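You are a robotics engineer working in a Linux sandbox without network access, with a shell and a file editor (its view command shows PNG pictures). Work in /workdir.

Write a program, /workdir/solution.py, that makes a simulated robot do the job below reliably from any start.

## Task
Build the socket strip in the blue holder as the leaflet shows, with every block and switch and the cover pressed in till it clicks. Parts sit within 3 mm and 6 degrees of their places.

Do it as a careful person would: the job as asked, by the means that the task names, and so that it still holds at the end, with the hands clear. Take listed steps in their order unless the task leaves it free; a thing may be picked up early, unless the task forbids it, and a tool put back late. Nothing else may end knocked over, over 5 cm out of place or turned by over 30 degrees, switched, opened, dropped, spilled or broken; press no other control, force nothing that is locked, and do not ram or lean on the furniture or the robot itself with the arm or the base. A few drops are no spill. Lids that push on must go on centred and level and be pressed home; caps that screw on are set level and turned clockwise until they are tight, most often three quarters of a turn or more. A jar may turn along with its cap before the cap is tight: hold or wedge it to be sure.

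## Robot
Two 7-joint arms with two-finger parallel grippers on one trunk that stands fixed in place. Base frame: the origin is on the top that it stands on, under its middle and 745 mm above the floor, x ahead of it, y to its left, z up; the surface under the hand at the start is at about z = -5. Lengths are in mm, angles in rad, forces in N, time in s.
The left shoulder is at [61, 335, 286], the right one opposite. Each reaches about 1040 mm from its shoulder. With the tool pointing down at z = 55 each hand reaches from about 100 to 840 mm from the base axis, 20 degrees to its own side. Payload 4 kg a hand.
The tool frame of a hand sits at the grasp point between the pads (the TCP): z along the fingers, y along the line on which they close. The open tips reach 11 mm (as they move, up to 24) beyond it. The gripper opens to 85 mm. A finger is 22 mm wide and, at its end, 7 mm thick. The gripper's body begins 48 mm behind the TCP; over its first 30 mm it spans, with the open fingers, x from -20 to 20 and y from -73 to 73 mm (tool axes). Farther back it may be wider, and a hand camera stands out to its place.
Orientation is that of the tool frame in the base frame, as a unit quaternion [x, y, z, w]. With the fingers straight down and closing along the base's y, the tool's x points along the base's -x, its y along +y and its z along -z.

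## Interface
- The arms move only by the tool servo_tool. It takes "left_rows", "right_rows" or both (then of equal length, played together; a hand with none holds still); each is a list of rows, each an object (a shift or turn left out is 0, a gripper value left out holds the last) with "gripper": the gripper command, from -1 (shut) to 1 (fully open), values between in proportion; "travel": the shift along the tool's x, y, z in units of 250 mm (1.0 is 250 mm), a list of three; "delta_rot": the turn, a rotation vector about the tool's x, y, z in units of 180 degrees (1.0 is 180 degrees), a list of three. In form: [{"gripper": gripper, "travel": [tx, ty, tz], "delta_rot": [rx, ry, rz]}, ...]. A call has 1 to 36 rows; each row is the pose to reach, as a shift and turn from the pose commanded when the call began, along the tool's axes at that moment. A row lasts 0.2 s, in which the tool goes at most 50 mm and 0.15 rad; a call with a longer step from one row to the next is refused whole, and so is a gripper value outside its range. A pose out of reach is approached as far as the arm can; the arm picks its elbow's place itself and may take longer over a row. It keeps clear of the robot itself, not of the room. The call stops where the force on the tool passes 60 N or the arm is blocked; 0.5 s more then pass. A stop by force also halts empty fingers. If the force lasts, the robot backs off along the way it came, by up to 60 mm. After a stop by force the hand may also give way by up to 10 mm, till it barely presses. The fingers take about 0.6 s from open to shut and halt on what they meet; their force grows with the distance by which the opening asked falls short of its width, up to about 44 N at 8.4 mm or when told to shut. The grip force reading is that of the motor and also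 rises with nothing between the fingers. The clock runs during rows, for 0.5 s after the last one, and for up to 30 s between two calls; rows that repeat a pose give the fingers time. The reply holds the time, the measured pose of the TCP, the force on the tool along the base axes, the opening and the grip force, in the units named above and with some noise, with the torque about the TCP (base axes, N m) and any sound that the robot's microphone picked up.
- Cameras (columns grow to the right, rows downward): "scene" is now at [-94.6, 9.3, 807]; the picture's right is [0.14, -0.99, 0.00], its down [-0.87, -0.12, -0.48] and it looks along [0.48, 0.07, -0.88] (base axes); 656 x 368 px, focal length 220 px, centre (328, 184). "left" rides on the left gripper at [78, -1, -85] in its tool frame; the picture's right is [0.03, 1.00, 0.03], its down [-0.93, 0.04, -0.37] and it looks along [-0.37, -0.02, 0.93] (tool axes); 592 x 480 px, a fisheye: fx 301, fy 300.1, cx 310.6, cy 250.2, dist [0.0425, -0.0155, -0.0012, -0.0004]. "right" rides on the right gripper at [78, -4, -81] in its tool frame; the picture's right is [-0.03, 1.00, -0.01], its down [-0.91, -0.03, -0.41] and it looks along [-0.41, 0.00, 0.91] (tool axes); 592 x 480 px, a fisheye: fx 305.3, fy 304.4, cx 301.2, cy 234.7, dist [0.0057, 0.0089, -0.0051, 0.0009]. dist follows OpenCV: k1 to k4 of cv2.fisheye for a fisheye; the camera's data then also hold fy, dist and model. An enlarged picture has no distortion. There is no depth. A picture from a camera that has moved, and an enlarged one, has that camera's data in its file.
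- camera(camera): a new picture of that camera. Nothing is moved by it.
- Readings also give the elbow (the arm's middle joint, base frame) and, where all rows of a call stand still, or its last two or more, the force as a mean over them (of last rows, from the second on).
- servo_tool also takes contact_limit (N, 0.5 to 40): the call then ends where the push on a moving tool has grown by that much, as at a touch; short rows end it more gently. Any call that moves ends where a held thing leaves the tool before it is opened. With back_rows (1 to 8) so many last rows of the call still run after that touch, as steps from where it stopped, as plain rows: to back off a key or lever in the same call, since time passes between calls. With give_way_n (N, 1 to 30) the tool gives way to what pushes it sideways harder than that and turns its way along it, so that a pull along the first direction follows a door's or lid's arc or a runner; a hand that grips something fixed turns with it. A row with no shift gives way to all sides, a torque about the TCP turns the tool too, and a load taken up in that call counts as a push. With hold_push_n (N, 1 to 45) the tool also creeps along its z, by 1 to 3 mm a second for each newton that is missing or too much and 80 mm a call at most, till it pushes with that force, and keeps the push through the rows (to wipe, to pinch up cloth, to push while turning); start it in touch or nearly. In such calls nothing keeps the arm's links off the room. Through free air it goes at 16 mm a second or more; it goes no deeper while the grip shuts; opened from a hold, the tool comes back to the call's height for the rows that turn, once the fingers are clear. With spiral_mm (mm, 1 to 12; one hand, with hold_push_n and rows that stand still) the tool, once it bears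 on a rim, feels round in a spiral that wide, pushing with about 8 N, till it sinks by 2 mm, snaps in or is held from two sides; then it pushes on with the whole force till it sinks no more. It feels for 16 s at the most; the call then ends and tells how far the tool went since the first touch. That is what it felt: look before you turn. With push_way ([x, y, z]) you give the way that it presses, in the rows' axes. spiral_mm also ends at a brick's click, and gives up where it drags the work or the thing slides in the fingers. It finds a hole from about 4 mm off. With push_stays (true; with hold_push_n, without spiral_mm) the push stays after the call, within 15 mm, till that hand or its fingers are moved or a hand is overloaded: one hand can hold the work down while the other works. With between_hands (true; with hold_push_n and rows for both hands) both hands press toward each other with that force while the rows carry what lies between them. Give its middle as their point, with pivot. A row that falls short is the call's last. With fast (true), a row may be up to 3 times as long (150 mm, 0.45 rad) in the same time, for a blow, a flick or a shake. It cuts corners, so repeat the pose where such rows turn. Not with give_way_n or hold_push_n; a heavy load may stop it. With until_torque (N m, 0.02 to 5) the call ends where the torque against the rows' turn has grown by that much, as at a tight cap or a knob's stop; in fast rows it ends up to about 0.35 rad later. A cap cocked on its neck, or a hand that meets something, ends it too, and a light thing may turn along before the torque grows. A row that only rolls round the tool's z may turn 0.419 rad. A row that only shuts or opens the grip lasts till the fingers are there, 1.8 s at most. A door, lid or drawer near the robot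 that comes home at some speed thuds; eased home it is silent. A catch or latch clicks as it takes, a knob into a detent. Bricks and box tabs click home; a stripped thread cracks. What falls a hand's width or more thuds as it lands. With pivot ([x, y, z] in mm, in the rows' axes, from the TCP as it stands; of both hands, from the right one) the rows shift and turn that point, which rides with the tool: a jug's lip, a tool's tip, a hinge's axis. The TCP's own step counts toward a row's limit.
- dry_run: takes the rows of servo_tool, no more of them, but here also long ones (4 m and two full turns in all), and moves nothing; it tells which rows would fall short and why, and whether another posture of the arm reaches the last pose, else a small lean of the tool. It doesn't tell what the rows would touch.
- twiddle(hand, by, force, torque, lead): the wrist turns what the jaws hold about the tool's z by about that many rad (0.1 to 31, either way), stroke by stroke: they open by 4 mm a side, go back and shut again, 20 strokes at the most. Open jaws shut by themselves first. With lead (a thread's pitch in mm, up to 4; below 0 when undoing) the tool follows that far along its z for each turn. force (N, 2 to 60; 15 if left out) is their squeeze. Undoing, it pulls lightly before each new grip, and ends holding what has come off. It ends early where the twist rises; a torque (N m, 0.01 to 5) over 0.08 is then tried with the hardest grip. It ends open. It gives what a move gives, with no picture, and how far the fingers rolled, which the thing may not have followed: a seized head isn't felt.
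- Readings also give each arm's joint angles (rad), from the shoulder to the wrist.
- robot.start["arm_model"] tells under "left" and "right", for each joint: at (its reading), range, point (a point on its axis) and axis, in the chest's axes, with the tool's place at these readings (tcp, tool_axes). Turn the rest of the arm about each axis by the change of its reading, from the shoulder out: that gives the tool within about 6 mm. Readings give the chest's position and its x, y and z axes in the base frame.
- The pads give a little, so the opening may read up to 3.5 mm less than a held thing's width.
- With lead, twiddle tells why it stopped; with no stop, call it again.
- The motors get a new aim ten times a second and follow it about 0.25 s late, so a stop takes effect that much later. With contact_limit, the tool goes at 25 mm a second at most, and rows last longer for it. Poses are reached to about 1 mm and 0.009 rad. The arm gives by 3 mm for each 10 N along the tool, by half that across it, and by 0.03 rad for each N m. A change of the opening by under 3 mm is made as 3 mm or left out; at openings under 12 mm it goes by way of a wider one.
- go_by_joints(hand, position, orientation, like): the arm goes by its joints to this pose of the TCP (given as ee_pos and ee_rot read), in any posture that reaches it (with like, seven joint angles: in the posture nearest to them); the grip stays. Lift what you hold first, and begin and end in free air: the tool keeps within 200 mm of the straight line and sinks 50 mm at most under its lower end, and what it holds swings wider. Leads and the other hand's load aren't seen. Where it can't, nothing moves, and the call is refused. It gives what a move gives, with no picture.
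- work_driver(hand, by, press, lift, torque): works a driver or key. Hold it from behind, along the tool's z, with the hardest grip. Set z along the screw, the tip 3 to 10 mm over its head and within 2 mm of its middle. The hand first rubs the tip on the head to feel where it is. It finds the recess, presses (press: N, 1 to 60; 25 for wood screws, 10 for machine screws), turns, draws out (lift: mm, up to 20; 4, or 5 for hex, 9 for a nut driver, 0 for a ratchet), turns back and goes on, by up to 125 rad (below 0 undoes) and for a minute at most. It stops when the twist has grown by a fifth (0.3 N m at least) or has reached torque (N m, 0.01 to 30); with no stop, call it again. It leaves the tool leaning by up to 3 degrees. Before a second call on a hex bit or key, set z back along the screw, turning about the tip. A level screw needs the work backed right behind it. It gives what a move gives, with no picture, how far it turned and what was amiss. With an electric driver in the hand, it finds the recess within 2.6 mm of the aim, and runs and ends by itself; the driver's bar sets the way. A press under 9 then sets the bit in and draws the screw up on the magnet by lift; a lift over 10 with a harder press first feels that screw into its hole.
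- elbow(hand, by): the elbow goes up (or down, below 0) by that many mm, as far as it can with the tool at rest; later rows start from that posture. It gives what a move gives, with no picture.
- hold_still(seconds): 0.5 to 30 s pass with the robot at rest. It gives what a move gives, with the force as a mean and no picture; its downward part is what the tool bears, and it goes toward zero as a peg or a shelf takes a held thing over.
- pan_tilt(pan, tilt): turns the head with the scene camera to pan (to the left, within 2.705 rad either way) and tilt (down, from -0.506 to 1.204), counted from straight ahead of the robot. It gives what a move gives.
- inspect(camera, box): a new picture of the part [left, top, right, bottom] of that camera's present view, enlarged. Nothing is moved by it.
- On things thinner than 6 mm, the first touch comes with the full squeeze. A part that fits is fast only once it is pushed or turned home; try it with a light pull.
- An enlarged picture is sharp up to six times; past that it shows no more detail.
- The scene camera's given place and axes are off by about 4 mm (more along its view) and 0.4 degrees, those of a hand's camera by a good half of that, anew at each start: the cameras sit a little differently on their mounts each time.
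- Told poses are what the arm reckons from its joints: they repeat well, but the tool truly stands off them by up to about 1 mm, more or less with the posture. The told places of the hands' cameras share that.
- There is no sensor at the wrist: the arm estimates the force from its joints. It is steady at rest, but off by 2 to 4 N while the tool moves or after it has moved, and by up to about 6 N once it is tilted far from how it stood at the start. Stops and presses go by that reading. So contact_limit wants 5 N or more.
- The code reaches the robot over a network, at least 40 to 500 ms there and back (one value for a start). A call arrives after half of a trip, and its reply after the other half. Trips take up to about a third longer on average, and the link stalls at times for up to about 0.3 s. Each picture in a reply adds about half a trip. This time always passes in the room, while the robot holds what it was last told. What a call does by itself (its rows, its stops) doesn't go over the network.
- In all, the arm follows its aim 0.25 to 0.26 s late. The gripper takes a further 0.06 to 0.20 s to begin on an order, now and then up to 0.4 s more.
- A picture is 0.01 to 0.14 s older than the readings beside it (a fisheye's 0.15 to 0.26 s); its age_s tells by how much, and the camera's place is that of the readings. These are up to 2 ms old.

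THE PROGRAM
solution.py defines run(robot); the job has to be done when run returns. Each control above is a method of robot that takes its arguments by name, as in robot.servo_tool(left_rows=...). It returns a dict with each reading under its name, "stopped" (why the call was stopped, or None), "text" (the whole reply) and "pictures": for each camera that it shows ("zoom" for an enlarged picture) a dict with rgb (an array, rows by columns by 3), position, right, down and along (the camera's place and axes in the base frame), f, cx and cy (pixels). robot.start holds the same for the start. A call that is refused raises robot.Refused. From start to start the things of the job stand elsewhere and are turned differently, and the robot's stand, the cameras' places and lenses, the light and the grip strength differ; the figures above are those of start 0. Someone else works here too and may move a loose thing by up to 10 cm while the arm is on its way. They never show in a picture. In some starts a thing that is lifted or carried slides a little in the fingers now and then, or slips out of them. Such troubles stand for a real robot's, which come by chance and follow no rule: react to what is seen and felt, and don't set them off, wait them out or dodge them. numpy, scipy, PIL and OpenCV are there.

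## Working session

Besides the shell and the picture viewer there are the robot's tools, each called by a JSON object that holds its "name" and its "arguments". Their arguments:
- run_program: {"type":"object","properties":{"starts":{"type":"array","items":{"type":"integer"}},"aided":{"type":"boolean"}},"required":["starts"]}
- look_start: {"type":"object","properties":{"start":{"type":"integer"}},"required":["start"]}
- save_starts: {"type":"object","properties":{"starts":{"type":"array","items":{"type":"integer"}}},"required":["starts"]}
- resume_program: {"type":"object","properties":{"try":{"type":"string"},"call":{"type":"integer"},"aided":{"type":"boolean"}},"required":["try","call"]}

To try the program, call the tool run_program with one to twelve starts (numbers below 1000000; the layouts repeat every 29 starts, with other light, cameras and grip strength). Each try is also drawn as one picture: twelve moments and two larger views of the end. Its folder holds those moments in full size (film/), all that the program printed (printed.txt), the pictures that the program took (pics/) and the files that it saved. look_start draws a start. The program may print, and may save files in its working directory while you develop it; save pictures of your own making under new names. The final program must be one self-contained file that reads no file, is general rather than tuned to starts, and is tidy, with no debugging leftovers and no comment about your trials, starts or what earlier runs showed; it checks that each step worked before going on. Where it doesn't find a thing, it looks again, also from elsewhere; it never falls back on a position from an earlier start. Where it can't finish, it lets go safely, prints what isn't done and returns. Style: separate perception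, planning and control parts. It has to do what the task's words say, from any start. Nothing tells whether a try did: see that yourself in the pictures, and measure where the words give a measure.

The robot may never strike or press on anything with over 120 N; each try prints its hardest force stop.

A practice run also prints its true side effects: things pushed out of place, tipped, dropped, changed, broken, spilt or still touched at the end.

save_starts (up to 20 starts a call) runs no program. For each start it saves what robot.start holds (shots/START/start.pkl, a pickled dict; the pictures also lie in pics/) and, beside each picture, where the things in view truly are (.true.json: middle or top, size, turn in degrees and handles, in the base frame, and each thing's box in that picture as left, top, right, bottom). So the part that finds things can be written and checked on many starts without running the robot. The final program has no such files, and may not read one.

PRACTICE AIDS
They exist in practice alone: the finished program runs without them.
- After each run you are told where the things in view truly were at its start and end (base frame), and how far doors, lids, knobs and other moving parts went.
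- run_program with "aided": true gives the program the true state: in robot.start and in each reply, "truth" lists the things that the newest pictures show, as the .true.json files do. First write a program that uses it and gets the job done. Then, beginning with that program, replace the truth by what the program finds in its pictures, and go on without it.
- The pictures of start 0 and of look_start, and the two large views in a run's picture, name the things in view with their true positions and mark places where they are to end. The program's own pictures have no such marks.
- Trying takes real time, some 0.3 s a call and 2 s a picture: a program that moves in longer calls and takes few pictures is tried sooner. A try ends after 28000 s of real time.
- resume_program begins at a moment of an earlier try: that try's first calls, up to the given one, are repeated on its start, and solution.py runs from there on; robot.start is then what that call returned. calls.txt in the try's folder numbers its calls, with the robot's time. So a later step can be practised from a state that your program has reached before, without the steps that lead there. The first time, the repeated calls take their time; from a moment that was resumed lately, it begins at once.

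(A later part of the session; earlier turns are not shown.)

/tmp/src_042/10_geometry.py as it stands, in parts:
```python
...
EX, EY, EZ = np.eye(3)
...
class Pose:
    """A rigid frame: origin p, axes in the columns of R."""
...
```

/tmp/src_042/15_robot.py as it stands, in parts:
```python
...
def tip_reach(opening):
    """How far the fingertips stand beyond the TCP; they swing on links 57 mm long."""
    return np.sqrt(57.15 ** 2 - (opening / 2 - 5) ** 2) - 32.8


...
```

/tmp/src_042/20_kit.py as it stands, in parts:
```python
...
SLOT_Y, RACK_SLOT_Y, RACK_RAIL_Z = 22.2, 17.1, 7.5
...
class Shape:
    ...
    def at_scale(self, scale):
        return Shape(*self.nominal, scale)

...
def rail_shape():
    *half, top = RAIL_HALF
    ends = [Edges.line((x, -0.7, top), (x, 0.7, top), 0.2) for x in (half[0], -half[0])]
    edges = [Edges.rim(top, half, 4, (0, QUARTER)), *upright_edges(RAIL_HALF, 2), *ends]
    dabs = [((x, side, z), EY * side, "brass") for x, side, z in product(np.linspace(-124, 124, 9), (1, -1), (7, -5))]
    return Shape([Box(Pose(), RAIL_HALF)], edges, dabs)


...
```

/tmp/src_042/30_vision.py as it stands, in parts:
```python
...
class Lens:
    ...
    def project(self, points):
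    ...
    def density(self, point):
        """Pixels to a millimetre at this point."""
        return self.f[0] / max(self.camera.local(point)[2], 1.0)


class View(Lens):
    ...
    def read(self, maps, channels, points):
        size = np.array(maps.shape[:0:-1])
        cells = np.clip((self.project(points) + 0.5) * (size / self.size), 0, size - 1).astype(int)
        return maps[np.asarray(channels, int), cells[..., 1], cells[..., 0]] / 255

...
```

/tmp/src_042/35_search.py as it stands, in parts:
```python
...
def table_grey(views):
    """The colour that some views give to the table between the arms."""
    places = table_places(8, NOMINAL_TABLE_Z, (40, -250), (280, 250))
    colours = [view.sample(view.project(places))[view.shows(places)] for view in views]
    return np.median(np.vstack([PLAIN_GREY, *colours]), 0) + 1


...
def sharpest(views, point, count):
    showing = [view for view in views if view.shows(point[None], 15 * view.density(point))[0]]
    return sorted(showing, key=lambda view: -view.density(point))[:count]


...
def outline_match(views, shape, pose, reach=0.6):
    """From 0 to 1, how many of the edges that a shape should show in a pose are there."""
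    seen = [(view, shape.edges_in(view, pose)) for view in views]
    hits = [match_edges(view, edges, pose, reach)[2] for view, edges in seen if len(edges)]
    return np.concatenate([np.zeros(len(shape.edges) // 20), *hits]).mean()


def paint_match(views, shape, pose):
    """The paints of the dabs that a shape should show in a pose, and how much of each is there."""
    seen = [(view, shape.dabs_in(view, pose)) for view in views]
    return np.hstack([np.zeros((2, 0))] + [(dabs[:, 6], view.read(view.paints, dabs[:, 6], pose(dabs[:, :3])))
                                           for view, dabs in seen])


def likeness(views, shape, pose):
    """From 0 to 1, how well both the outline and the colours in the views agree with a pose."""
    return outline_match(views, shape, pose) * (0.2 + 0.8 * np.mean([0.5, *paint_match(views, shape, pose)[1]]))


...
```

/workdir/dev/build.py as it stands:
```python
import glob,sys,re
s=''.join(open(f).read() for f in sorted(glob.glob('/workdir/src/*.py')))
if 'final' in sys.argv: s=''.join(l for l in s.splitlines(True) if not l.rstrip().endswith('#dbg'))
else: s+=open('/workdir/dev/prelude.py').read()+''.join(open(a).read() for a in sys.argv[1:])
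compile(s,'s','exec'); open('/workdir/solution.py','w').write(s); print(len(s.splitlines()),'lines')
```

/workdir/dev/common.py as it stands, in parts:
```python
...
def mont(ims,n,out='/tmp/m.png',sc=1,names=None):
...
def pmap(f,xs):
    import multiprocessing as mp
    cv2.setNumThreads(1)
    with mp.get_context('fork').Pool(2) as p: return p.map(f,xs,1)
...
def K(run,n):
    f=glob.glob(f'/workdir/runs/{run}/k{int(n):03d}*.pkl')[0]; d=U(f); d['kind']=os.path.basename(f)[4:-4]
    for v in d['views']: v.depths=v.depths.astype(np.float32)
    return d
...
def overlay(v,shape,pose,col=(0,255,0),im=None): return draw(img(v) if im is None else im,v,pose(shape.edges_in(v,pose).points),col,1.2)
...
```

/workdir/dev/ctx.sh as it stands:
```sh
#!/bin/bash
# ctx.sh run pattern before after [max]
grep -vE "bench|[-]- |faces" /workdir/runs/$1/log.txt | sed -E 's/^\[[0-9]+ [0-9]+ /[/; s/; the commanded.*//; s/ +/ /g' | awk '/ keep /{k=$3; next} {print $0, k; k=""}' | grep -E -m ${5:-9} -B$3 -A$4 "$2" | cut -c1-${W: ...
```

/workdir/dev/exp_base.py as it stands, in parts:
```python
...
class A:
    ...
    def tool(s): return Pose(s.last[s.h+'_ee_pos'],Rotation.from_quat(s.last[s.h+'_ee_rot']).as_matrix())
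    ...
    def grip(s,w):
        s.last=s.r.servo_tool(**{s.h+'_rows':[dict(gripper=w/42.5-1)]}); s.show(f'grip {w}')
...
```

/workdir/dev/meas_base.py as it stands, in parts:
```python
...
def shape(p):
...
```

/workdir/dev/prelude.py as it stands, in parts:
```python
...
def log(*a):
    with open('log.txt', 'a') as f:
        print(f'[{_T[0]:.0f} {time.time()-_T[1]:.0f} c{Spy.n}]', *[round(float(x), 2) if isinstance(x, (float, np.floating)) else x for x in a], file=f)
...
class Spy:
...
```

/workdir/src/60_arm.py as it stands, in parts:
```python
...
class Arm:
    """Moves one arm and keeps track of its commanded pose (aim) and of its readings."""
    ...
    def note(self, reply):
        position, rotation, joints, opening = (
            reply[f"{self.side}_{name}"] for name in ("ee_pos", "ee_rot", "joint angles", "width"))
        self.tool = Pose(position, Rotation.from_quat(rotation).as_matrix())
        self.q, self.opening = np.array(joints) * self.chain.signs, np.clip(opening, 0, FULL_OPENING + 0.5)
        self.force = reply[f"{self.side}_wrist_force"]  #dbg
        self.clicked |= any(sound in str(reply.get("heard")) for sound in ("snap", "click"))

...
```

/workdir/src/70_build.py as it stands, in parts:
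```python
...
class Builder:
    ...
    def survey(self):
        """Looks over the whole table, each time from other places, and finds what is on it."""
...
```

```bash
cd /workdir && W=130 dev/ctx.sh 049_start101 "c483\] proud" 17 0 1; W=200 dev/ctx.sh 049_start108 "c450\] grip" 4 0 1; cat > dev/exp_miss.py <<'EOF'
def run(robot):
    robot = Spy(robot)
    arm = Arm(robot, 'right')
    def tell(tag):
        r = robot.inspect(camera='right', box=[200,240,400,440]); arm.note(robot.hold_still(seconds=.5))
        print(tag, arm.tool.p, arm.tool(EZ*tip_reach(arm.opening)), arm.tool.R[:,2], arm.force, arm.opening, [(t.get('centre'), t.get('size'), t.get('tilt'), t.get('yaw')) for t in r.get('truth', []) if 'lamp' in t['name']])
    tell('start')
    arm.grip(0); tell('shut')
    print(open('log.txt').read() if __import__('os').path.exists('log.txt') else '')
EOF
python dev/build.py dev/exp_miss.py
```

```text
[c449] hold [(0.87, [0.0, -0.0, -0.1], 0.3), (0.8, [0.3, 0.0, -0.6], 0.1)] k041hold
[c451] base 1 0.6 [ 0.74 -0.21 -0. ] -91.36 at [230.42 226.99 12.16] k042base
[c457] insert 11.39 4.39 [0.46 0.28 7.78] 
[c458] EVENT servo_tool stopped in row 2 (right hand): it sank and bears again, or is held from two sides 
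[c458] groped [-0.24 -1.12 -0.32] False 
[c460] press left 20.0 [ -0. -10.29 20.28] 
[c466] base 1 0.53 [-1.06 -0.46 0. ] -91.36 at [229.36 226.54 12.16] k043base
[c472] push 8 [229.5 326.4 67.2] [-0.3, -0.7, 2.4] False [0.17 0.32] 
[c473] push 12 [229.7 327.1 60.7] [0.2, 0.2, 13.0] False [-0.08 -0.33] 
[c474] push 16 [229.6 327.1 60.7] [1.5, 1.1, 16.2] False [-0.07 -0.38] 
[c475] push 20 [229.6 327. 60.6] [1.4, 1.3, 19.2] False [-0.07 -0.28] 
[c476] push 24 [229.5 326.8 60.6] [0.5, 3.1, 22.9] False [ 0.03 -0.12] 
[c477] push 28 [229.5 326.9 60.5] [0.5, 3.6, 26.0] False [ 0.03 -0.22] 
[c478] push 33 [229.5 326.9 60.4] [0.4, 3.7, 32.1] False [ 0.03 -0.22] 
[c479] push 39 [229.4 326.9 60.3] [0.5, 3.7, 38.3] False [ 0.13 -0.22] 
[c480] push 45 [229.4 326.9 60.2] [0.4, 3.8, 44.3] False [ 0.13 -0.22] 
[c481] push 52 [229.6 326.6 60. ] [0.3, 5.7, 52.8] False [ 0.02 -0.01] 
[c483] proud -1.36 
[c434] hold [(0.71, [0.2, -0.2, -0.0], -0.6), (0.83, [-0.8, -0.1, -0.2], -1.5)] k038hold
[c442] route lamp 89.49 7 [('l', 40, 11, 5, 470, -254), ('l', 50, 11, 5, 200, -20), ('l', 0, 11, 2, 200, -20), ('l', 0, 11, 2, 312, 339)] 
[c446] confirm lamp 1 0.79 [ 0.37 0.08 -0. ] 0.34 True at [ 470.37 -253.92 -0.05] k039confirm
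[c450] EVENT servo_tool stopped in row 1 (left hand): the held thing left the tool 
[c450] grip 11.49 0.0 
2371 lines
```

{"name": "resume_program", "arguments": {"try": "049_start108", "call": 494, "aided": true}}

```text
start 108: the program ran to its end; ended at 940 s after 6 calls; force stops 0; side effects: none; picture: runs/050_start108/film.png
truly, at the start (base frame, mm): brass contact rail middle [373.0, 233.0, 7.0], turned -95.0 degrees; brass contact rail middle [405.0, 230.0, 7.0], turned -95.0 degrees; mains connector middle [87.0, 9.0, 4.0], turned -51.0 degrees; fuse carrier middle [289.0, 4.0, -1.0], turned -136.0 degrees; overload breaker middle [208.0, -97.0, 2.0], turned -179.0 degrees; pilot lamp middle [470.0, -270.0, -1.0], turned -30.0 degrees; red rocker switch middle [152.0, 123.0, 1.0], turned 95.0 degrees; outlet block middle [452.0, 412.0, 10.0], turned -23.0 degrees; yellow rocker switch middle [479.0, -147.0, 1.0], turned -84.0 degrees; outlet block middle [397.0, -174.0, 10.0], turned -124.0 degrees; green rocker switch middle [195.0, -162.0, 1.0], turned -132.0 degrees; outlet block middle [108.0, -215.0, 10.0], turned 65.0 degrees; blue rocker switch middle [302.0, -86.0, 1.0], turned 106.0 degrees; outlet block middle [218.0, 141.0, 10.0], turned -29.0 degrees; charger block middle [372.0, -79.0, 3.0], turned 90.0 degrees; socket strip cover middle [458.0, 151.0, 9.0], turned -93.0 degrees
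truly, at the end (base frame, mm): brass contact rail middle [281.0, 241.0, 11.0], turned -95.0 degrees; brass contact rail middle [324.0, 237.0, 11.0], turned -95.0 degrees; mains connector middle [317.0, 397.0, 18.0], turned -96.0 degrees; fuse carrier middle [289.0, 4.0, -1.0], turned -156.0 degrees; overload breaker middle [313.0, 357.0, 19.0], turned -95.0 degrees; pilot lamp middle [423.0, -340.0, -1.0], turned 100.0 degrees; red rocker switch middle [152.0, 123.0, 1.0], turned 95.0 degrees; outlet block middle [452.0, 412.0, 10.0], turned -23.0 degrees; yellow rocker switch middle [479.0, -147.0, 1.0], turned -84.0 degrees; outlet block middle [397.0, -174.0, 10.0], turned -124.0 degrees; green rocker switch middle [195.0, -162.0, 1.0], turned -132.0 degrees; outlet block middle [108.0, -215.0, 10.0], turned 65.0 degrees; blue rocker switch middle [302.0, -86.0, 1.0], turned 106.0 degrees; outlet block middle [218.0, 141.0, 10.0], turned -29.0 degrees; charger block middle [372.0, -79.0, 3.0], turned 90.0 degrees; socket strip cover middle [458.0, 151.0, 9.0], turned -93.0 degrees
start [ 464.4 -240.8   22. ] [ 473.51 -253.32    3.56] [ 0.38 -0.52 -0.77] [-0.3, -0.5, 0.8] 21.1 [([423.0, -340.0, -1.0], [12.0, 12.0, 33.0], 90, 100.0)]
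shut [ 464.4 -240.8   22. ] [ 473.53 -253.35    3.52] [ 0.38 -0.52 -0.77] [-0.3, -0.4, 0.8] 0.0 [([423.0, -340.0, -1.0], [12.0, 12.0, 33.0], 90, 100.0)]
```

```bash
cd /workdir && cat > dev/slips2.py <<'EOF'
import re,glob,sys,collections
N=collections.Counter(); S=collections.defaultdict(list)
for f in sorted(sum([glob.glob(f'/workdir/runs/{b}_*/log.txt') for b in sys.argv[1:]],[])):
    if '2946' in f: continue
    t0=None; ev=''
    for l in open(f):
        m=re.match(r'\[(\d+) \d+ c(\d+)\] (\S+) ?(.*)',l)
        if not m: continue
        t,c,w,rest=int(m[1]),m[2],m[3],m[4]; tag=f.split('/')[-2][9:]+'c'+c
        if w=='--': part=rest.split()[-1]; t0=None; ev=''
        if w=='route':
            g=eval(rest[rest.index('['):]); key=(part,'corner' if 24<g[0][1]<66 else 'face',g[0][3] if g[0][3]>=5 else 0, 'tight' if 0 else '')
        if w=='EVENT': ev='!'
        if w=='grip':
            N[key]+=1
            if float(rest.split()[1])>.9: t0=t
            else: S[key].append('miss'+ev+'@'+tag)
        if t0 and ((w=='EVENT' and 'left the tool' in rest) or (w=='SETBACK' and 'slipped' in rest)): S[key].append(f'+{t-t0}@'+tag); t0=None
for k in sorted(N,key=lambda k:(k[1],k[2],k[0])): print(*k,N[k],*S[k])
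EOF
python dev/slips2.py 039 042 049
```

```text
breaker corner 0  27 miss@25c367 miss@110c366
charger corner 0  26 +2@21c1006 +6@21c1055
fuse corner 0  29 +4@104c337 miss@104c389 miss@108c270
lamp corner 0  26 miss@18c463
mains corner 0  25 miss@111c226
outlet corner 0  3 +1@43c558
switch corner 0  103 +7@13c703 +13@48c741
breaker corner 5  3
charger corner 5  3 miss@105c1251
fuse corner 5  5 miss@16c266
lamp corner 5  7 miss!@108c450 miss!@108c495
mains corner 5  7
outlet corner 5  2
switch corner 5  19 +1@43c1063
breaker corner 6  5 miss@105c440 miss@105c498 miss@105c557 miss@105c611
charger corner 6  3 miss@21c1105 miss@21c1154
fuse corner 6  1
lamp corner 6  1 miss@20c419
switch corner 6  3
breaker corner 10  1
charger corner 10  2
fuse corner 10  2
lamp corner 10  1 +5@104c587
switch corner 10  3
mains corner 13  1 miss@14c912
fuse corner 15  1
mains corner 15  2
breaker face 0  19 miss@102c342 +6@105c384
charger face 0  24 +5@26c1063 +3@109c980 +5@111c1096
cover face 0  18
fuse face 0  31 +6@18c292 +6@21c286
lamp face 0  32
mains face 0  39 +11@14c221
outlet face 0  106 miss@20c564 miss@103c577
switch face 0  29
breaker face 5  15
charger face 5  11
cover face 5  1
fuse face 5  1 +6@104c272
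mains face 5  2 miss@14c779 miss@14c853
rail face 5  51 +1@43c70 +1@100c78 +1@111c119
switch face 5  92 +4@26c723 +2@43c799 +1@48c875 +3@111c958
breaker face 6  6 +3@48c356
charger face 6  1
fuse face 6  4 +4@26c279
switch face 6  15
fuse face 7  2
lamp face 7  1
breaker face 10  3
fuse face 10  2
lamp face 10  1
mains face 10  3
switch face 10  9
cover face 13  8
rail face 18  8
```

```bash
cd /workdir && grep -E "stray |route breaker|confirm breaker|grip|SETBACK|thud" runs/049_start105/log.txt | sed -E 's/^\[[0-9]+ [0-9]+ /[/; s/ +/ /g' | awk -F'[c\\]]' '$2>375 && $2<720' | cut -c1-150; grep -E "stray |route charger|confirm charger|grip|SETBACK|thud" runs/049_start105/log.txt | sed -E 's/^\[[0-9]+ [0-9]+ /[/; s/ +/ /g' | awk -F'[c\\]]' '$2>1235 && $2<1310' | cut -c1-150;  grep "keep" runs/049_start105/log.txt | awk -F'[c\\]]' '$2>375 && $2<720' | awk '{print $3,$5}' | tr '\n' ' '
```

```text
[c382] grip 18.47 18.3
[c386] SETBACK the right arm fell short: stopped (right hand): the held thing left the tool; the commanded pose is now the measured one
[c430] stray breaker 4 [390.53 133.16 14.73] [-0. -1. 0.] True
[c430] route breaker 109.44 20 [('l', 40, 18, 6, 391, 133), ('l', 50, 18, 6, 182, -20), ('l', 0, 18, 0, 182, -20), ('l', 0, 18, 0, 306, 384)]
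[c434] confirm breaker 1 0.87 [0.25 0.05 1.21] 0.81 False at [390.78 133.2 15.94]
[c440] grip 18.47 0.0
[c441] SETBACK the fingers missed the breaker
[c487] stray breaker 4 [384.37 131.75 14.38] [-0. -1. -0.01] True
[c487] route breaker 103.95 8 [('l', 40, 18, 6, 384, 132), ('l', 50, 18, 6, 182, -20), ('l', 0, 18, 0, 182, -20), ('l', 0, 18, 0, 306, 384)]
[c491] confirm breaker 1 0.89 [1.05 0.34 1.1 ] 0.71 False at [385.42 132.09 15.48]
[c498] grip 18.47 0.0
[c499] SETBACK the fingers missed the breaker
[c545] stray breaker 4 [381.4 131.78 14.46] [ 0.02 1. -0. ] True
[c545] route breaker 126.32 20 [('r', 40, 18, 6, 381, 132), ('r', 50, 18, 6, 578, 304), ('l', 0, 18, 0, 578, 304), ('l', 0, 18, 0, 306, 384)]
[c553] confirm breaker 1 0.88 [ 0.72 -0.02 1.03] 1.16 False at [382.12 131.76 15.49]
[c557] grip 18.47 0.0
[c558] SETBACK the fingers missed the breaker
[c603] stray breaker 4 [378.96 136.14 14.12] [ 0. 1. -0.] True
[c603] route breaker 106.34 7 [('l', 40, 18, 6, 379, 136), ('l', 50, 18, 6, 182, -20), ('l', 0, 18, 0, 182, -20), ('l', 0, 18, 0, 306, 384)]
[c607] confirm breaker 1 0.87 [ 1.08 -0.28 1.18] 0.33 False at [380.04 135.86 15.3 ]
[c611] grip 18.47 0.0
[c612] SETBACK the fingers missed the breaker
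[c658] stray breaker 4 [377.47 139.52 14.41] [0.01 1. 0. ] True
[c658] route breaker 126.47 22 [('r', 40, 18, 6, 377, 140), ('r', 50, 18, 6, 182, -20), ('l', 0, 18, 0, 182, -20), ('l', 0, 18, 0, 306, 384)]
[c663] confirm breaker 1 0.79 [-0.9 -0.31 -2.24] 1.49 False at [376.57 139.21 12.17]
[c667] grip 18.47 18.3
[c679] route breaker 59.21 2 [('l', 0, 18, 0, 182, -20), ('l', 0, 18, 0, 306, 384)]
[c684] confirm breaker 1 0.73 [-0.46 0.17 -0. ] 0.77 True at [181.54 -19.83 10.18]
[c691] grip 18.47 18.3
[c1243] confirm charger 1 0.86 [ 0.48 -0.05 0. ] 0.34 True at [168.6 123.97 3. ]
[c1243] route charger 92.39 6 [('l', 40, 25, 5, 169, 124), ('l', 50, 25, 5, 236, -128), ('l', 0, 25, 0, 236, -128), ('l', 0, 25, 0, 278, 88)]
[c1247] confirm charger 1 0.88 [ 0.2 -0.16 -0. ] 0.06 True at [168.8 123.8 3. ]
[c1251] grip 24.63 0.0
[c1252] SETBACK the fingers missed the charger
[c1286] confirm charger 1 0.83 [-0.98 -1.1 -0. ] 179.81 False at [164.7 125.4 3. ]
[c1291] confirm charger 2 0.81 [1.19 0.02 0. ] 0.14 True at [165.89 125.42 3. ]
[c1291] route charger 111.9 20 [('r', 40, 25, 0, 166, 125), ('r', 50, 25, 0, 254, -38), ('l', 0, 25, 0, 254, -38), ('l', 0, 25, 0, 278, 88)]
[c1296] confirm charger 1 0.83 [-1.22 0.43 0. ] 0.56 True at [164.67 125.85 3. ]
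[c1301] grip 24.63 24.9
c414] k032survey c430] k033drop c434] k034confirm c471] k035survey c487] k036drop c491] k037confirm c529] k038survey c545] k039drop c553] k040confirm c587] k041survey c603] k042drop c607] k043confirm c642] k044survey c658] k045drop c663] k046confirm c671] k047hold c684] k048confirm c695] k049hold c697] k050base c710] k051base 
```

```bash
cd /workdir && sed -n '/^def stray_sightings/,$p' src/35_search.py; grep -n "^def \|^class \|^[A-Z_, ]* = " src/35_search.py src/30_vision.py | cut -c1-150; sed -n '/^def fit_free/,/^def /p' src/3*.py
```

```text
def stray_sightings(views, shape, last, places):
    """The poses, best first, in which a fallen thing seems to lie with its middle at one of some places."""
    if not shape.long:
        places = places[sum(paint_cover(views, paint, places) for paint in set(shape.dabs[:, 6])) > 0.5]
    fits = []
    for rests in tumbles(shape, last):
        for pose in rough_poses(views, shape, rests, places, 3)[:4]:
            pose = fit_free(views, shape, pose, CLOSE_REACHES)
            score = likeness(views, shape, pose)
            if score > GOOD_LIKENESS and is_credible(views, shape, pose):
                fits.append((score + 0.3 * mark_evidence(views, shape, pose, shape.marks), pose))
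    log('strays', len(places), sorted([round(float(s[0]), 2) for s in fits])[::-1][:8])  #dbg
    return [pose for _, pose in sorted(fits, key=lambda fit: -fit[0])]


def mark_evidence(views, shape, pose, marks):
    """Above 0 if those of the marks that should be seen in this pose are there, below 0 if they are missing."""
    seen = [(view, shape.edges_in(view, pose, marks)) for view in views]
    hits = np.concatenate([[]] + [match_edges(view, edges, pose, 0.5)[2] for view, edges in seen if len(edges)])
    return (hits - 0.3).sum() / (len(hits) + 10)


def sort_out_faces(views, shape, pose, trust):
    """The pose of a block after trying every way of laying it in the place where it was seen."""
    level, fits = pose.R[:, np.abs(pose.R[2]).argmin()], []
    foot = pose.p - EZ * (np.abs(pose.R[2]) @ shape.half)
    for tip, span in ((EX * 0, 180), (EX * np.pi, 180), (EY * QUARTER, 360), (EX * QUARTER, 360)):
        face = Pose(foot).turned(tip).turned(EZ * heading(level))
        for rest in yaws(90, span, face.raised(np.abs(face.R[2]) @ shape.half)):
            fit = fit_level(views, shape, rest, CLOSE_REACHES)[0]
            fit = min(fit, fit @ Pose(R=turn(EZ * np.pi)), key=lambda twin: twin.gap(pose)[1])
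            score = likeness(views, shape, fit)
            merit = score + 0.5 * mark_evidence(views, shape, fit, shape.marks) + trust * (fit.gap(pose)[1] < 0.5)
            fits.append((merit, score, fit))
    log('faces', sorted([(round(float(m), 2), round(float(s), 2), round(np.degrees(f.gap(pose)[1]))) for m, s, f in fits])[::-1][:3])  #dbg
    return max(fits, key=lambda fit: fit[0])[2]


def fit_hold(views, shape, hold):
    """The tool's pose in the frame of a held part, which may have slid between the pads, or None."""
    across, tool, fits = np.abs(hold.R[:, 1]), views[0].tool, []
    keep('hold', views, (shape, hold))  #dbg
    guesses = [(0.3, 0, 0, 0.1)] + [(2, shift, angle, 0.02 * (shift == angle))
                                    for shift, angle in product((0, 4, -4, 8, -8), (0, 0.2, -0.2))]
    for slack, shift, angle, bonus in guesses:
        spread = [*np.maximum(slack * (1 - across), 0.2), *(0.001 + across * slack / np.linalg.norm(shape.half))]
        start = tool @ Pose(EX * shift).turned(EY * angle * BLOCK_TOP / shape.half.max(), FINGERTIPS) @ hold.inverse()
        pose = fit_pose(views, shape, start, spread, CLOSE_REACHES[-2 if slack < 1 else 2:])[0]
        fits.append((outline_match(views, shape, pose, 0.3) + bonus, pose.inverse() @ tool))
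    log('hold', [(round(float(s), 2), (h.inverse().p - hold.inverse().p).round(1).tolist(), round(float(np.degrees(rotvec_of(h.R.T @ hold.R)[1])), 1)) for s, h in [fits[0], max(fits[1:], key=lambda f: f[0])]])  #dbg
    score, hold = max(fits, key=lambda fit: fit[0])
    return hold if score > LEAST_LIKENESS else None


src/35_search.py:5:TABLE_LOW, TABLE_HIGH = np.array([-40, -620]), np.array([680, 780])
src/35_search.py:6:NOMINAL_TABLE_Z = -5.0
src/35_search.py:7:LEAST_LIKENESS, GOOD_LIKENESS = 0.42, 0.5
src/35_search.py:10:def table_places(step, z, low=TABLE_LOW, high=TABLE_HIGH):
src/35_search.py:14:def table_grey(views):
src/35_search.py:21:def wall_evidence(view, places, span):
src/35_search.py:30:def find_wall(views):
src/35_search.py:42:def yaws(step, span=360, rest=Pose()):
src/35_search.py:47:def sharpest(views, point, count):
src/35_search.py:52:def paint_cover(views, paint, places):
src/35_search.py:59:def paint_peaks(views, shape, z, count):
src/35_search.py:82:class Template:
src/35_search.py:108:def rough_poses(views, shape, rests, places, slack):
src/35_search.py:120:def fit_level(views, shape, pose, reaches, rise=0.0):
src/35_search.py:132:def fit_free(views, shape, pose, reaches):
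src/35_search.py:138:def outline_match(views, shape, pose, reach=0.6):
src/35_search.py:145:def paint_match(views, shape, pose):
src/35_search.py:152:def likeness(views, shape, pose):
src/35_search.py:157:def best_fit(views, shape, poses, reaches):
src/35_search.py:167:def find_flat(views, shape, z, count=6):
src/35_search.py:172:def rough_base(views):
src/35_search.py:178:def find_leaflet(views, base, wall, table_z):
src/35_search.py:186:def block_rests(shape):
src/35_search.py:194:def bare_cover(views, places):
src/35_search.py:201:def standing_free(views, shape, pose):
src/35_search.py:209:def island_map(views, places):
src/35_search.py:218:def block_sightings(views, shape, paint, places, islands):
src/35_search.py:228:def tumbles(shape, last):
src/35_search.py:237:def is_credible(views, shape, pose):
src/35_search.py:245:def stray_sightings(views, shape, last, places):
src/35_search.py:260:def mark_evidence(views, shape, pose, marks):
src/35_search.py:267:def sort_out_faces(views, shape, pose, trust):
src/35_search.py:283:def fit_hold(views, shape, hold):
src/30_vision.py:5:DIRECTIONS = 8
src/30_vision.py:6:PLAIN_GREY = np.full(3, 128.0)
src/30_vision.py:7:CLOSE_REACHES = (5, 3.5, 2.5, 1.5, 1, 0.6)
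src/30_vision.py:10:class Lens:
src/30_vision.py:42:class View(Lens):
src/30_vision.py:163:def disc(radius):
src/30_vision.py:167:def match_edges(view, edges, pose, reach):
src/30_vision.py:193:def fit_edges(views, model, place, spread, reaches):
src/30_vision.py:231:def fit_pose(views, shape, pose, spread, reaches):
src/30_vision.py:240:def as_seen(frame, error, points):
src/30_vision.py:245:def camera_error(view, opening):
def fit_free(views, shape, pose, reaches):
    """Refines the pose of a thing that may lie at any angle."""
    radii = np.sqrt(shape.half @ shape.half - shape.half ** 2)
    return fit_pose(views, shape, pose, reaches[0] / np.array([1, 1, 1, *radii]), reaches)[0]


def outline_match(views, shape, pose, reach=0.6):
```

```bash
cd /workdir && sed -n 60,200p dev/common.py; sed -n 120,166p src/35_search.py; sed -n 228,244p src/35_search.py; cat dev/plantest.py
```

```text
def pmap(f,xs):
    import multiprocessing as mp
    cv2.setNumThreads(1)
    with mp.get_context('fork').Pool(2) as p: return p.map(f,xs,1)
def S1(s):
    views,tr=S(s); cams,*r=pickle.load(open(f'/tmp/st{s}.pkl','rb'))
    for v,c in zip(views,cams): v.camera=c
    return views,tr,*r

def topmap(b,views):
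    c=b.clutter; h=((c.gaps<0)*np.arange(1,c.gaps.shape[2]+1)).max(2)*c.STEP
    pl=table_places(2,b.table_z,TABLE_LOW-120,TABLE_HIGH+60); num=0;den=1e-9
    for v in views:
        w=v.within(v.project(pl),2)*(v.shows(pl)+.02)*(v.camera.p[2]/np.linalg.norm(pl-v.camera.p,axis=-1))**60; num=num+w[...,None]*v.sample(v.project(pl)); den=den+w[...,None]
    im=(num/np.maximum(den-1e-9,1e-30)).astype(np.uint8); H=cv2.resize(h,im.shape[1::-1],interpolation=0); col=cv2.applyColorMap(np.clip(H*.9,0,255).astype(np.uint8),cv2.COLORMAP_JET)[...,::-1]
    im[H>0]=im[H>0]*.4+col[H>0]*.6
    for t in [b.leaflet]+b.kit:
        for bx in t.solids()[:1]: cv2.polylines(im,[cv2.convexHull(((bx.corners()[:,:2]-pl[0,0,:2])/2)[:,::-1].round().astype(np.int32))],True,(0,255,0))
    return im[::-1,::-1]
def report(b,tr):
    out=[]
    for p in b.blocks+[b.cover]:
        T=np.array([t['centre'] for t in tr if (p.colour or p.kind)+' ' in t['name']+' '])
        out.append(p.pose.p-T[np.linalg.norm(T-p.pose.p,axis=1).argmin()] if p.pose else np.ones(3)*99)
    out=np.array(out); e=np.linalg.norm(out,axis=1); return out.mean(0),e.max().round(1),str((b.blocks+[b.cover])[e.argmax()])
def log(*a): print(*[round(float(x),2) if isinstance(x,(float,np.floating)) else x for x in a],flush=True)
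def keep(*a): pass
def K(run,n):
    f=glob.glob(f'/workdir/runs/{run}/k{int(n):03d}*.pkl')[0]; d=U(f); d['kind']=os.path.basename(f)[4:-4]
    for v in d['views']: v.depths=v.depths.astype(np.float32)
    return d
def shape_of(name,scale):
    w=name.split(); return (rail_shape() if name=='rail' else cover_shape() if name=='cover' else block_shape(w[-1],w[0] if len(w)>1 else None)).at_scale(scale)
def overlay(v,shape,pose,col=(0,255,0),im=None): return draw(img(v) if im is None else im,v,pose(shape.edges_in(v,pose).points),col,1.2)
def wall_of(s):
    j=json.load(open(f'/workdir/shots/{int(s)%29}/pics/000_scene.true.json')); j=j if isinstance(j,list) else j.get('things',j)
    r=[t for t in j if 'rail' in t['name']]
    return Pose(np.mean([t['centre'] for t in r],0)*[1,1,0]).turned(EZ*np.radians(r[0]['yaw']+90))@Pose(402*EX)
def first_survey(run):
    return K(run,os.path.basename(sorted(glob.glob(f'/workdir/runs/{run}/k*survey.pkl'))[0])[1:4])['views']
def bench_of(run):
    V=first_survey(run); b=Bench(); b.wall=wall_of(run.split('start')[1]); b.take_stock(V); return b,V
def fit_level(views, shape, pose, reaches, rise=0.0):
    """Refines the pose of a thing that rests on a level top."""
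    shift, swivel = 2 * reaches[0], 2 * reaches[0] / np.linalg.norm(shape.half)

    def posed(x):
        return pose.turned(EZ * x[3]).moved(x[:3])

    x, share = fit_edges(views, lambda i, x: (shape.edges_in(views[i], posed(x)), posed(x)),
                         lambda i, x, points: posed(x)(points), (shift, shift, rise, swivel), reaches)
    return posed(x), share


def fit_free(views, shape, pose, reaches):
    """Refines the pose of a thing that may lie at any angle."""
    radii = np.sqrt(shape.half @ shape.half - shape.half ** 2)
    return fit_pose(views, shape, pose, reaches[0] / np.array([1, 1, 1, *radii]), reaches)[0]


def outline_match(views, shape, pose, reach=0.6):
    """From 0 to 1, how many of the edges that a shape should show in a pose are there."""
    seen = [(view, shape.edges_in(view, pose)) for view in views]
    hits = [match_edges(view, edges, pose, reach)[2] for view, edges in seen if len(edges)]
    return np.concatenate([np.zeros(len(shape.edges) // 20), *hits]).mean()


def paint_match(views, shape, pose):
    """The paints of the dabs that a shape should show in a pose, and how much of each is there."""
    seen = [(view, shape.dabs_in(view, pose)) for view in views]
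    return np.hstack([np.zeros((2, 0))] + [(dabs[:, 6], view.read(view.paints, dabs[:, 6], pose(dabs[:, :3])))
                                           for view, dabs in seen])


def likeness(views, shape, pose):
    """From 0 to 1, how well both the outline and the colours in the views agree with a pose."""
    return outline_match(views, shape, pose) * (0.2 + 0.8 * np.mean([0.5, *paint_match(views, shape, pose)[1]]))


def best_fit(views, shape, poses, reaches):
    """The likeness and pose of the best among some rough poses, after each is refined."""
    fits = [(-1.0, None)]
    for pose in poses:
        chosen = sharpest(views, pose.p, 5)
        pose = fit_level(chosen, shape, pose, reaches)[0]
        fits.append((likeness(chosen, shape, pose), pose))
    return max(fits, key=lambda fit: fit[0])


def tumbles(shape, last):
    """Ways in which a fallen thing may lie, in groups that differ in their yaw; a long one keeps near its last heading."""
    if shape.long:
        return [yaws(2, 24, Pose(R=turn(EZ * heading(last.R[:, 0])) @ turn(EY * pitch) @ turn(EX * roll)))
                for pitch, roll in product((0, 0.04, -0.04), np.radians(range(-90, 90, 15)))]
    ups = unit(np.tan(Box(Pose(), (2, 2, 2)).surface(1) * np.pi / 8) + 1e-6 * EX)
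    return [yaws(15, rest=Pose(R=swing(up, EZ))) for up in ups[ups @ (1, 0.01, 0) > 0]]


def is_credible(views, shape, pose):
    """Whether each paint of a shape shows; what is all black needs a close outline, as holes look like it too."""
    paints, shares = paint_match(views, shape, pose)
    if set(paints) <= {list(PAINTS).index("black")} and outline_match(views, shape, pose) < 0.74:
        return False
    return all(np.mean([0.5, *shares[paints == paint]]) > 0.2 for paint in set(paints))


exec(open('/workdir/dev/common.py').read())
class A:
    def __init__(s,h,m): s.side=h; s.chain=Chain(h); s.mount=m
    @property
    def tool(s): return s.chain.tool(s.q)
LOG=[]
def log(*a): LOG.append(a)
def load(s):
    b=pickle.load(open(f'/workdir/data/bench{s%29}.pkl','rb')); arms={h:A(h,b.mounts[h]) for h in SIDES}
    b.rescale(b.scale); P=Planner(b,arms); rng=np.random.default_rng(s)
    for h in SIDES: arms[h].q=P.waiting[h]
    b.assign_seats(SWITCH_COLOURS); b.touched=True; b.clutter.spots=b.clutter.spots[b.clutter.spots[:,0]>20]
    for p in b.blocks: p.pose.p[2]=b.table_z+np.abs(p.pose.R[2])@p.shape.half
    if s>=29:
        if s>=290:
            g=Pose(np.array([rng.uniform(165,290),np.clip(b.base.pose.p[1]+rng.uniform(-20,60),100,440),b.base.pose.p[2]]),turn(EZ*np.radians(rng.uniform(-97,-83))))@b.base.pose.inverse()
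            for t in [b.base,b.rack,b.cover,b.leaflet]+b.rails: t.pose=g@t.pose
        places=[p.pose.p*[1,1,0] for p in b.blocks]; rng.shuffle(places)
        for p in b.blocks: p.pose=None
        for p,c in zip(b.blocks,places):
            sp=P.space('left'); R=block_rests(p.shape)
            for k in range(999):
                r=R[rng.integers(12)] if rng.random()<(.8 if p.kind=='outlet' else .25) else R[rng.integers(12,len(R))]
                r=r.turned(EZ*rng.uniform(0,7)).moved(c+[*rng.normal(0,.5*k,2),b.table_z]); pts=p.shape.body.placed(r).surface(6)
                if sp.gaps(pts).min()>9 and r.p[0]>5 and min(x.distance(pts).min() for x in Chain('left').column)>25: break
            p.pose=r
    return b,P,arms
def short(r): return ''.join(v.grasp.side[0].upper()*(i%2==0)+'>'*(i%2)+str(round(lean_of(v.pose@v.grasp.hold))) for i,v in enumerate(r)) if r else 'NONE'
def f(s):
    b,P,arms=load(s); out=[]; n=0; T=time.time(); right=0
    for p in b.order:
        t=time.time(); r=(P.route(p,False) or P.route(p,True)); t=time.time()-t; was=p.pose.p.round()
        if r: h=r[-1].grasp.side; arms[h].q=r[-1].q; P.other(h).q=P.waiting[P.other(h).side]; n+=len(r)//2
        p.pose=b.base.pose@p.seat; pr=P.press(p); p.seated=p.entered=True
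        if pr: h=pr.grasp.side; arms[h].q=pr.q; P.other(h).q=P.waiting[P.other(h).side]; right+=h=='right'
        if not r or not pr or p.shape.slender or t>8 or len(r)>6 or 'v' in sys.argv: out.append(f"{p}{was[:2].astype(int) if not r else ''}:{short(r)}{'T'*bool(r and r[-1].grasp.tight)}[{r and r[-1].grasp.hold(FINGERTIPS)[0]:.0f}]({t:.0f}s)p{pr and pr.grasp.side[0]}{pr and round(lean_of(pr.grasp.hold))}")
    print(s,b.base.pose.p[:2].round(),n,'carries',right,'right presses',f'{time.time()-T:.0f}s',' '.join(out),flush=True)
if __name__=='__main__':
    a=[int(a) for a in sys.argv[1:] if a!='v']; pmap(f,range(*a) if len(a)==2 else a)
```

```bash
cd /workdir && cat > dev/slottest.py <<'EOF'
exec(open('/workdir/dev/common.py').read())
def f(path):
    run=path.split('/')[-2]; d=K(run,os.path.basename(path)[1:4]); e=d['extra']; V=d['views']
    rack=e['things'][2][0]
    if rack is None: return None
    for v in V: v.grey=table_grey([o for o in V if o.side==v.side])
    sh=rail_shape().at_scale(e['scale']); out=[]
    for k,y in enumerate((RACK_SLOT_Y,-RACK_SLOT_Y)):
        slot=rack@Pose(np.array([0,y,RACK_RAIL_Z])*e['scale']); W=sharpest(V,slot.p,5)
        out.append((not e['things'][3+k][4],round(float(outline_match(W,sh,slot)),2),round(float(likeness(W,sh,slot)),2)))
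    return out
R=[x for r in pmap(f,sorted(glob.glob('/workdir/runs/04[29]_*/k*survey.pkl'))) if r for x in r]
for full in (True,False):
    print(full,sorted(x[1] for x in R if x[0]==full)[::(1 if full else -1)][:12],sorted(x[2] for x in R if x[0]==full)[::(1 if full else -1)][:12])
EOF
python dev/slottest.py; sed -n 193,239p src/30_vision.py; cat dev/exp_drop.py | head -70
```

```text
True [0.9, 0.91, 0.92, 0.92, 0.93, 0.93, 0.93, 0.93, 0.93, 0.94, 0.94, 0.94] [0.42, 0.52, 0.56, 0.56, 0.56, 0.56, 0.57, 0.57, 0.57, 0.57, 0.58, 0.61]
False [0.95, 0.95, 0.95, 0.94, 0.94, 0.94, 0.94, 0.93, 0.92, 0.92, 0.9, 0.9] [0.69, 0.68, 0.57, 0.57, 0.57, 0.57, 0.56, 0.56, 0.56, 0.55, 0.55, 0.55]
def fit_edges(views, model, place, spread, reaches):
    """Robust fit of a model to the edges in several views.

    model(i, x) gives the visible edges for view i with their pose, place(i, x, points) puts model
    points into the world. The parameters x have zero mean and this spread. Returns x and the share
    of the model's points that lie on an edge."""
    spread = np.maximum(np.array(spread, float), 1e-6)
    x, share = np.zeros(len(spread)), 0.0
    for reach in reaches:
        matches = []
        for i, view in enumerate(views):
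            edges, pose = model(i, x)
            if len(edges):
                moved = Edges(edges.rows.copy())
                moved.points[:] = pose.local(place(i, x, edges.points))
                density = view.density(pose(edges.points.mean(0)))
                matches.append((i, edges.points, max(0.7, 0.25 * reach * density),
                                *match_edges(view, moved, pose, reach)))
        if not matches:
            return x, 0.0

        def misses(at):
            return np.concatenate([((views[i].project(place(i, at, points)) - found) * normals).sum(1) / slack
                                   for i, points, slack, found, normals, _ in matches])

        clear = np.concatenate([match[-1] for match in matches])
        miss = misses(x)
        slopes = np.stack([(misses(x + 0.01 * step) - miss) / 0.01 for step in np.diag(spread)], 1)
        change = np.zeros(len(x))
        for loosen in (4, 2, 1, 1, 1):
            weight = clear / (1 + ((miss + slopes @ change) / loosen) ** 2) ** 2
            weighted = slopes.T * weight
            change = -np.linalg.solve(weighted @ slopes + np.eye(len(x)), weighted @ miss + x / spread)
        x = x + change * spread
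        share = float(np.mean(clear * (np.abs(misses(x)) < 1.5)))
    return x, share


def fit_pose(views, shape, pose, spread, reaches):
    """Refines the pose of a shape; the spread is along and about the shape's own axes."""
    def model(i, x):
        return shape.edges_in(views[i], pose.nudged(x)), pose.nudged(x)

    x, share = fit_edges(views, model, lambda i, x, points: pose.nudged(x)(points), spread, reaches)
    return pose.nudged(x), share



def run(robot):
    robot = Spy(robot); B = Builder(robot); b = B.bench
    rng = np.random.default_rng(int(abs(sum(robot.start['left_ee_pos']) * 10)))
    for arm in B.arms.values():
        with suppress(Setback):
            arm.move(arm.aim.raised(max(0.0, Clutter.TALL + 70 - arm.aim.p[2])))
    B.persist(B.survey, lambda: b.base.pose); B.persist(B.touch_base, lambda: b.touched); B.persist(B.read_leaflet, lambda: b.order)
    mode = rng.random()
    if mode < .3: built, dropped = [], b.order[:2]
    else:
        k = rng.permutation(13); built = b.order[:2] + [b.order[2 + i] for i in sorted(k[:rng.integers(2, 7)])]; dropped = [b.order[2 + i] for i in k[7:]]
    for part in built:
        B.planner.shunned.clear(); B.persist(partial(B.advance, part), lambda: part.seated)
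    for part in dropped + [b.cover]:
        try:
            B.planner.shunned.clear()
            take = B.planner.route(part)[0]; g = take.grasp; arm = B.go(g.side, take.q); arm.grip(max(g.opening, 45))
            B.confirm(part, arm.look(part.pose(part.shape.spots()), 40))
            B.pick(arm, part, take, part.pose @ g.hold); origin, part.pose = part.pose, None; B.rise(arm)
            seat = (b.base.pose @ part.seat).p
            for _ in range(30):
                u = rng.random()
                p = origin.p + (seat - origin.p) * rng.uniform(.1, 1) if part not in b.blocks else seat if u < .2 else b.base.pose([rng.uniform(-170, 170), rng.uniform(-45, 45), 0]) if u < .75 else b.rack.pose.p + [rng.uniform(-40, 100), rng.uniform(-140, 140), 0]
                o = B.planner.postures(g.side, arm.aim.moved((p - origin.p) * [1, 1, 0]))
                load = g.hold.local(part.shape.body.surface(12))
                if o and B.planner.space(g.side).clearance(o[0][1], g.opening, load) > 5: break
            B.go(g.side, o[0][1], load); arm.grip(g.width + 4); robot.hold_still(seconds=1.5)
            spot = np.array([*p[:2], b.table_z + 20]); views = []
            for rest in yaws(90):
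                with suppress(Setback):
                    views += B.look_from(spot, sights_round(rest((1, 1, 0)), (0, 25, -25), (60, 72), (280, 340)), 100)
            keep('drop', views, (str(part), spot, b))
        except Setback as e:
            log('SETBACK', e); B.raise_hands()
    B.withdraw()
```

```bash
cd /workdir && cat > /tmp/t.py <<'EOF'
exec(open('/workdir/dev/common.py').read())
ims=[];names=[]
def show(run,n,kind,m):
    d=K(run,n); e=d['extra'] if kind=='survey' else d['extra'][2]; V=d['views']; rack=e['things'][2][0]
    if kind=='survey':
        for v in V: v.grey=table_grey([o for o in V if o.side==v.side])
    sh=rail_shape().at_scale(e['scale']); slot=rack@Pose(np.array([0,RACK_SLOT_Y,RACK_RAIL_Z])*e['scale'])
    for v in sharpest(V,slot.p,m):
        im=overlay(v,sh,slot); c=v.project(slot.p).astype(int); c=np.clip(c,150,np.array(im.shape[1::-1])-150)
        ims.append(im[c[1]-150:c[1]+150,c[0]-150:c[0]+150]); names.append(f"{run[9:]} {outline_match([v],sh,slot):.2f} {np.mean(paint_match([v],sh,slot)[1]):.2f} d{v.density(slot.p):.1f}")
show('049_start100',6,'drop',4)
for r in ('049_start105','049_start104','049_start108','049_start111'):
    show(r,os.path.basename(sorted(glob.glob(f'/workdir/runs/{r}/k*survey.pkl'))[-1])[1:4],'survey',2)
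mont(ims,4,sc=1.1,names=names)
EOF
python /tmp/t.py; sed -n 163,192p src/30_vision.py; sed -n 80,118p src/35_search.py; cat dev/straytest2.py; ls runs | cut -d_ -f1 | uniq -c | awk '{printf "%s:%s ",$2,$1}'
```

```text
def disc(radius):
    return cv2.getStructuringElement(cv2.MORPH_ELLIPSE, (2 * radius + 1,) * 2)


def match_edges(view, edges, pose, reach):
    """For each model point the sharp edge that crosses its normal within reach (mm):
    its pixel, the normal and a weight from 0 (none found) to 1."""
    pixels, normals = view.trace(edges, pose)
    span = max(2.0, reach * view.density(pose(edges.points.mean(0))))
    steps = np.arange(-int(span) - 5, int(span) + 6)
    line = pixels[:, None] + steps[None, :, None] * normals[:, None]
    sideways = (normals[:, ::-1] * [1, -1])[:, None]
    profile = sum(view.sample(line + k * sideways) for k in (-2, -1, 0, 1, 2)) / 5
    profile = np.log(profile + 40)
    slope = profile[:, 2:] - profile[:, :-2]
    sharp = slope[:, 3:-3] - (slope[:, :-6] + slope[:, 6:]) / 2
    slope = slope[:, 3:-3]
    strength = np.maximum((sharp * unit(slope)).sum(-1), 0)
    strength = np.minimum(strength, np.linalg.norm(slope, axis=-1))
    strength[edges.bright.any(1)[:, None] & (slope.sum(-1) < 0)] = 0
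    before, here, after = strength[:, :-2], strength[:, 1:-1], strength[:, 2:]
    steps = steps[5:-5]
    clear = here ** 2 / (here ** 2 + 0.06 ** 2) * ((here >= before) & (here > after))
    rows = np.arange(len(pixels))
    best = (clear * here ** 0.25 * np.exp(-0.7 * (steps / span) ** 2)).argmax(1)
    a, b, c = before[rows, best], here[rows, best], after[rows, best]
    offset = steps[best] + np.clip((a - c) / (2 * (a - 2 * b + c) - 1e-9), -0.5, 0.5)
    return pixels + offset[:, None] * normals, normals, clear[rows, best]




class Template:
    """Some edges and the dabs of a shape in each of several rests (poses over the origin)."""

    def __init__(self, shape, rests):
        edges = shape.edges[::len(shape.edges) // 120 + 1]
        self.count = len(rests)
        self.edges = Edges.join(edges.placed(rest) for rest in rests)
        self.dabs = np.concatenate([np.hstack([rest(shape.dabs[:, :3]), shape.dabs[:, 3:6] @ rest.R.T, shape.dabs[:, 6:]])
                                    for rest in rests])

    def scores(self, views, places, slack):
        """How well each rest fits the views at each of some places that lie close together."""
        middle, sums, counts = places.mean(0), np.zeros((2, self.count, len(places))), np.zeros((2, self.count, 1))
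        for view in views:
            eye, maps = view.camera.p - middle, view.evidence(slack * view.f[0] / view.camera.p[2])
            angles = np.round(heading(view.trace(self.edges, Pose(middle))[1].T) * DIRECTIONS / np.pi) % DIRECTIONS
            cues = [(self.edges.points, self.edges.facing(eye), len(PAINTS) + angles),
                    (self.dabs[:, :3], self.dabs[:, 3:6] @ unit(eye) > 0.25, self.dabs[:, 6])]
            for k, (points, facing, channels) in enumerate(cues):
                shown = facing & view.shows(points + middle, 15)
                owners = np.repeat(np.eye(self.count, dtype=np.float32), len(shown) // self.count, 1)[:, shown]
                sums[k] += owners @ view.sweep(maps, channels[shown], points[shown], places)
                counts[k] += owners.sum(1, keepdims=True)
        return (sums / (counts + [[[40]], [[2]]])).mean(0)


def rough_poses(views, shape, rests, places, slack):
    """For each patch of the places the best placement of a shape, the best first."""
    template, found = Template(shape, rests), []
    while len(places):
        close = np.abs(places - places[0] - 30 * EX).max(1) < 36
        patch, places = places[close], places[~close]
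        scores = template.scores(sharpest(views, patch.mean(0), 4), patch, slack)
        rest, place = np.unravel_index(scores.argmax(), scores.shape)
        found.append((scores.max(), rests[rest].moved(patch[place])))
    return [pose for _, pose in sorted(found, key=lambda entry: -entry[0])]

exec(open('/workdir/dev/common.py').read())
def bench_from(d):
    b=Bench(); b.rescale(d['scale']); b.table_z=d['table_z']; b.touched=True
    for t,(p,s,*f) in zip([b.leaflet]+b.kit,d['things']): t.pose,t.seat=p,s; t.examined,t.entered,t.seated=f
    return b
def log(*a): pass
def one(f):
    run=f.split('/')[-2]; d=U(f); n,spot,bd=d['extra']; b=bench_from(bd); V=d['views']; b.level(.9*('027' in f)); b.wall=wall_of(run[9:])
    S=first_survey(run)
    for v in V: v.depths=v.depths.astype(np.float32); v.grey=table_grey([o for o in S if o.side==v.side])
    part=[p for p in b.parts if str(p)==n and not p.pose][0]; part.last_pose=Pose(spot,b.base.pose.R)
    if len(V)<2: return
    b.find_stray(part,V,spot); pose=part.pose
    T=[t for t in d['truth'] if (part.colour or part.kind)+' ' in t['name']+' ']
    if not pose:
        if T and min(np.linalg.norm((t['centre']-spot)[:2]) for t in T)<100: print(f[14:-8],n,'MISSED',flush=True)
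        return
    sh=part.shape; pm=paint_match(V,sh,pose)
    print(f[14:-8],n,'err',T and round(min(np.linalg.norm(t['centre']-pose.p) for t in T)),'like %.2f out %.2f fine %.2f marks %.2f'%(likeness(V,sh,pose),outline_match(V,sh,pose),outline_match(V,sh,pose,.3),mark_evidence(V,sh,pose,sh.marks)),'paint',[round(float(pm[1][pm[0]==p].mean()),2) for p in set(pm[0])],'low %.0f'%(sh.body.placed(pose).corners()[:,2].min()-b.table_z),flush=True)
fs=[f for a in sys.argv[1:] for f in sorted(glob.glob(f'/workdir/runs/{a}drop.pkl'))]
pmap(one,fs)
002:1 003:1 004:1 005:1 006:1 007:1 008:1 009:1 010:1 011:12 012:1 013:4 014:8 015:3 016:1 017:1 018:1 019:1 020:6 022:10 023:1 024:1 025:1 026:1 027:8 028:1 029:12 030:1 031:1 032:1 033:1 034:1 035:1 036:1 037:1 038:1 039:10 042:10 043:1 044:1 045:1 046:1 047:1 048:1 049:12 050:1 
numpy/_core/fromnumeric.py:3860: RuntimeWarning: Mean of empty slice.
  return _methods._mean(a, axis=axis, dtype=dtype,
numpy/_core/_methods.py:144: RuntimeWarning: invalid value encountered in scalar divide
  ret = ret.dtype.type(ret / rcount)
```

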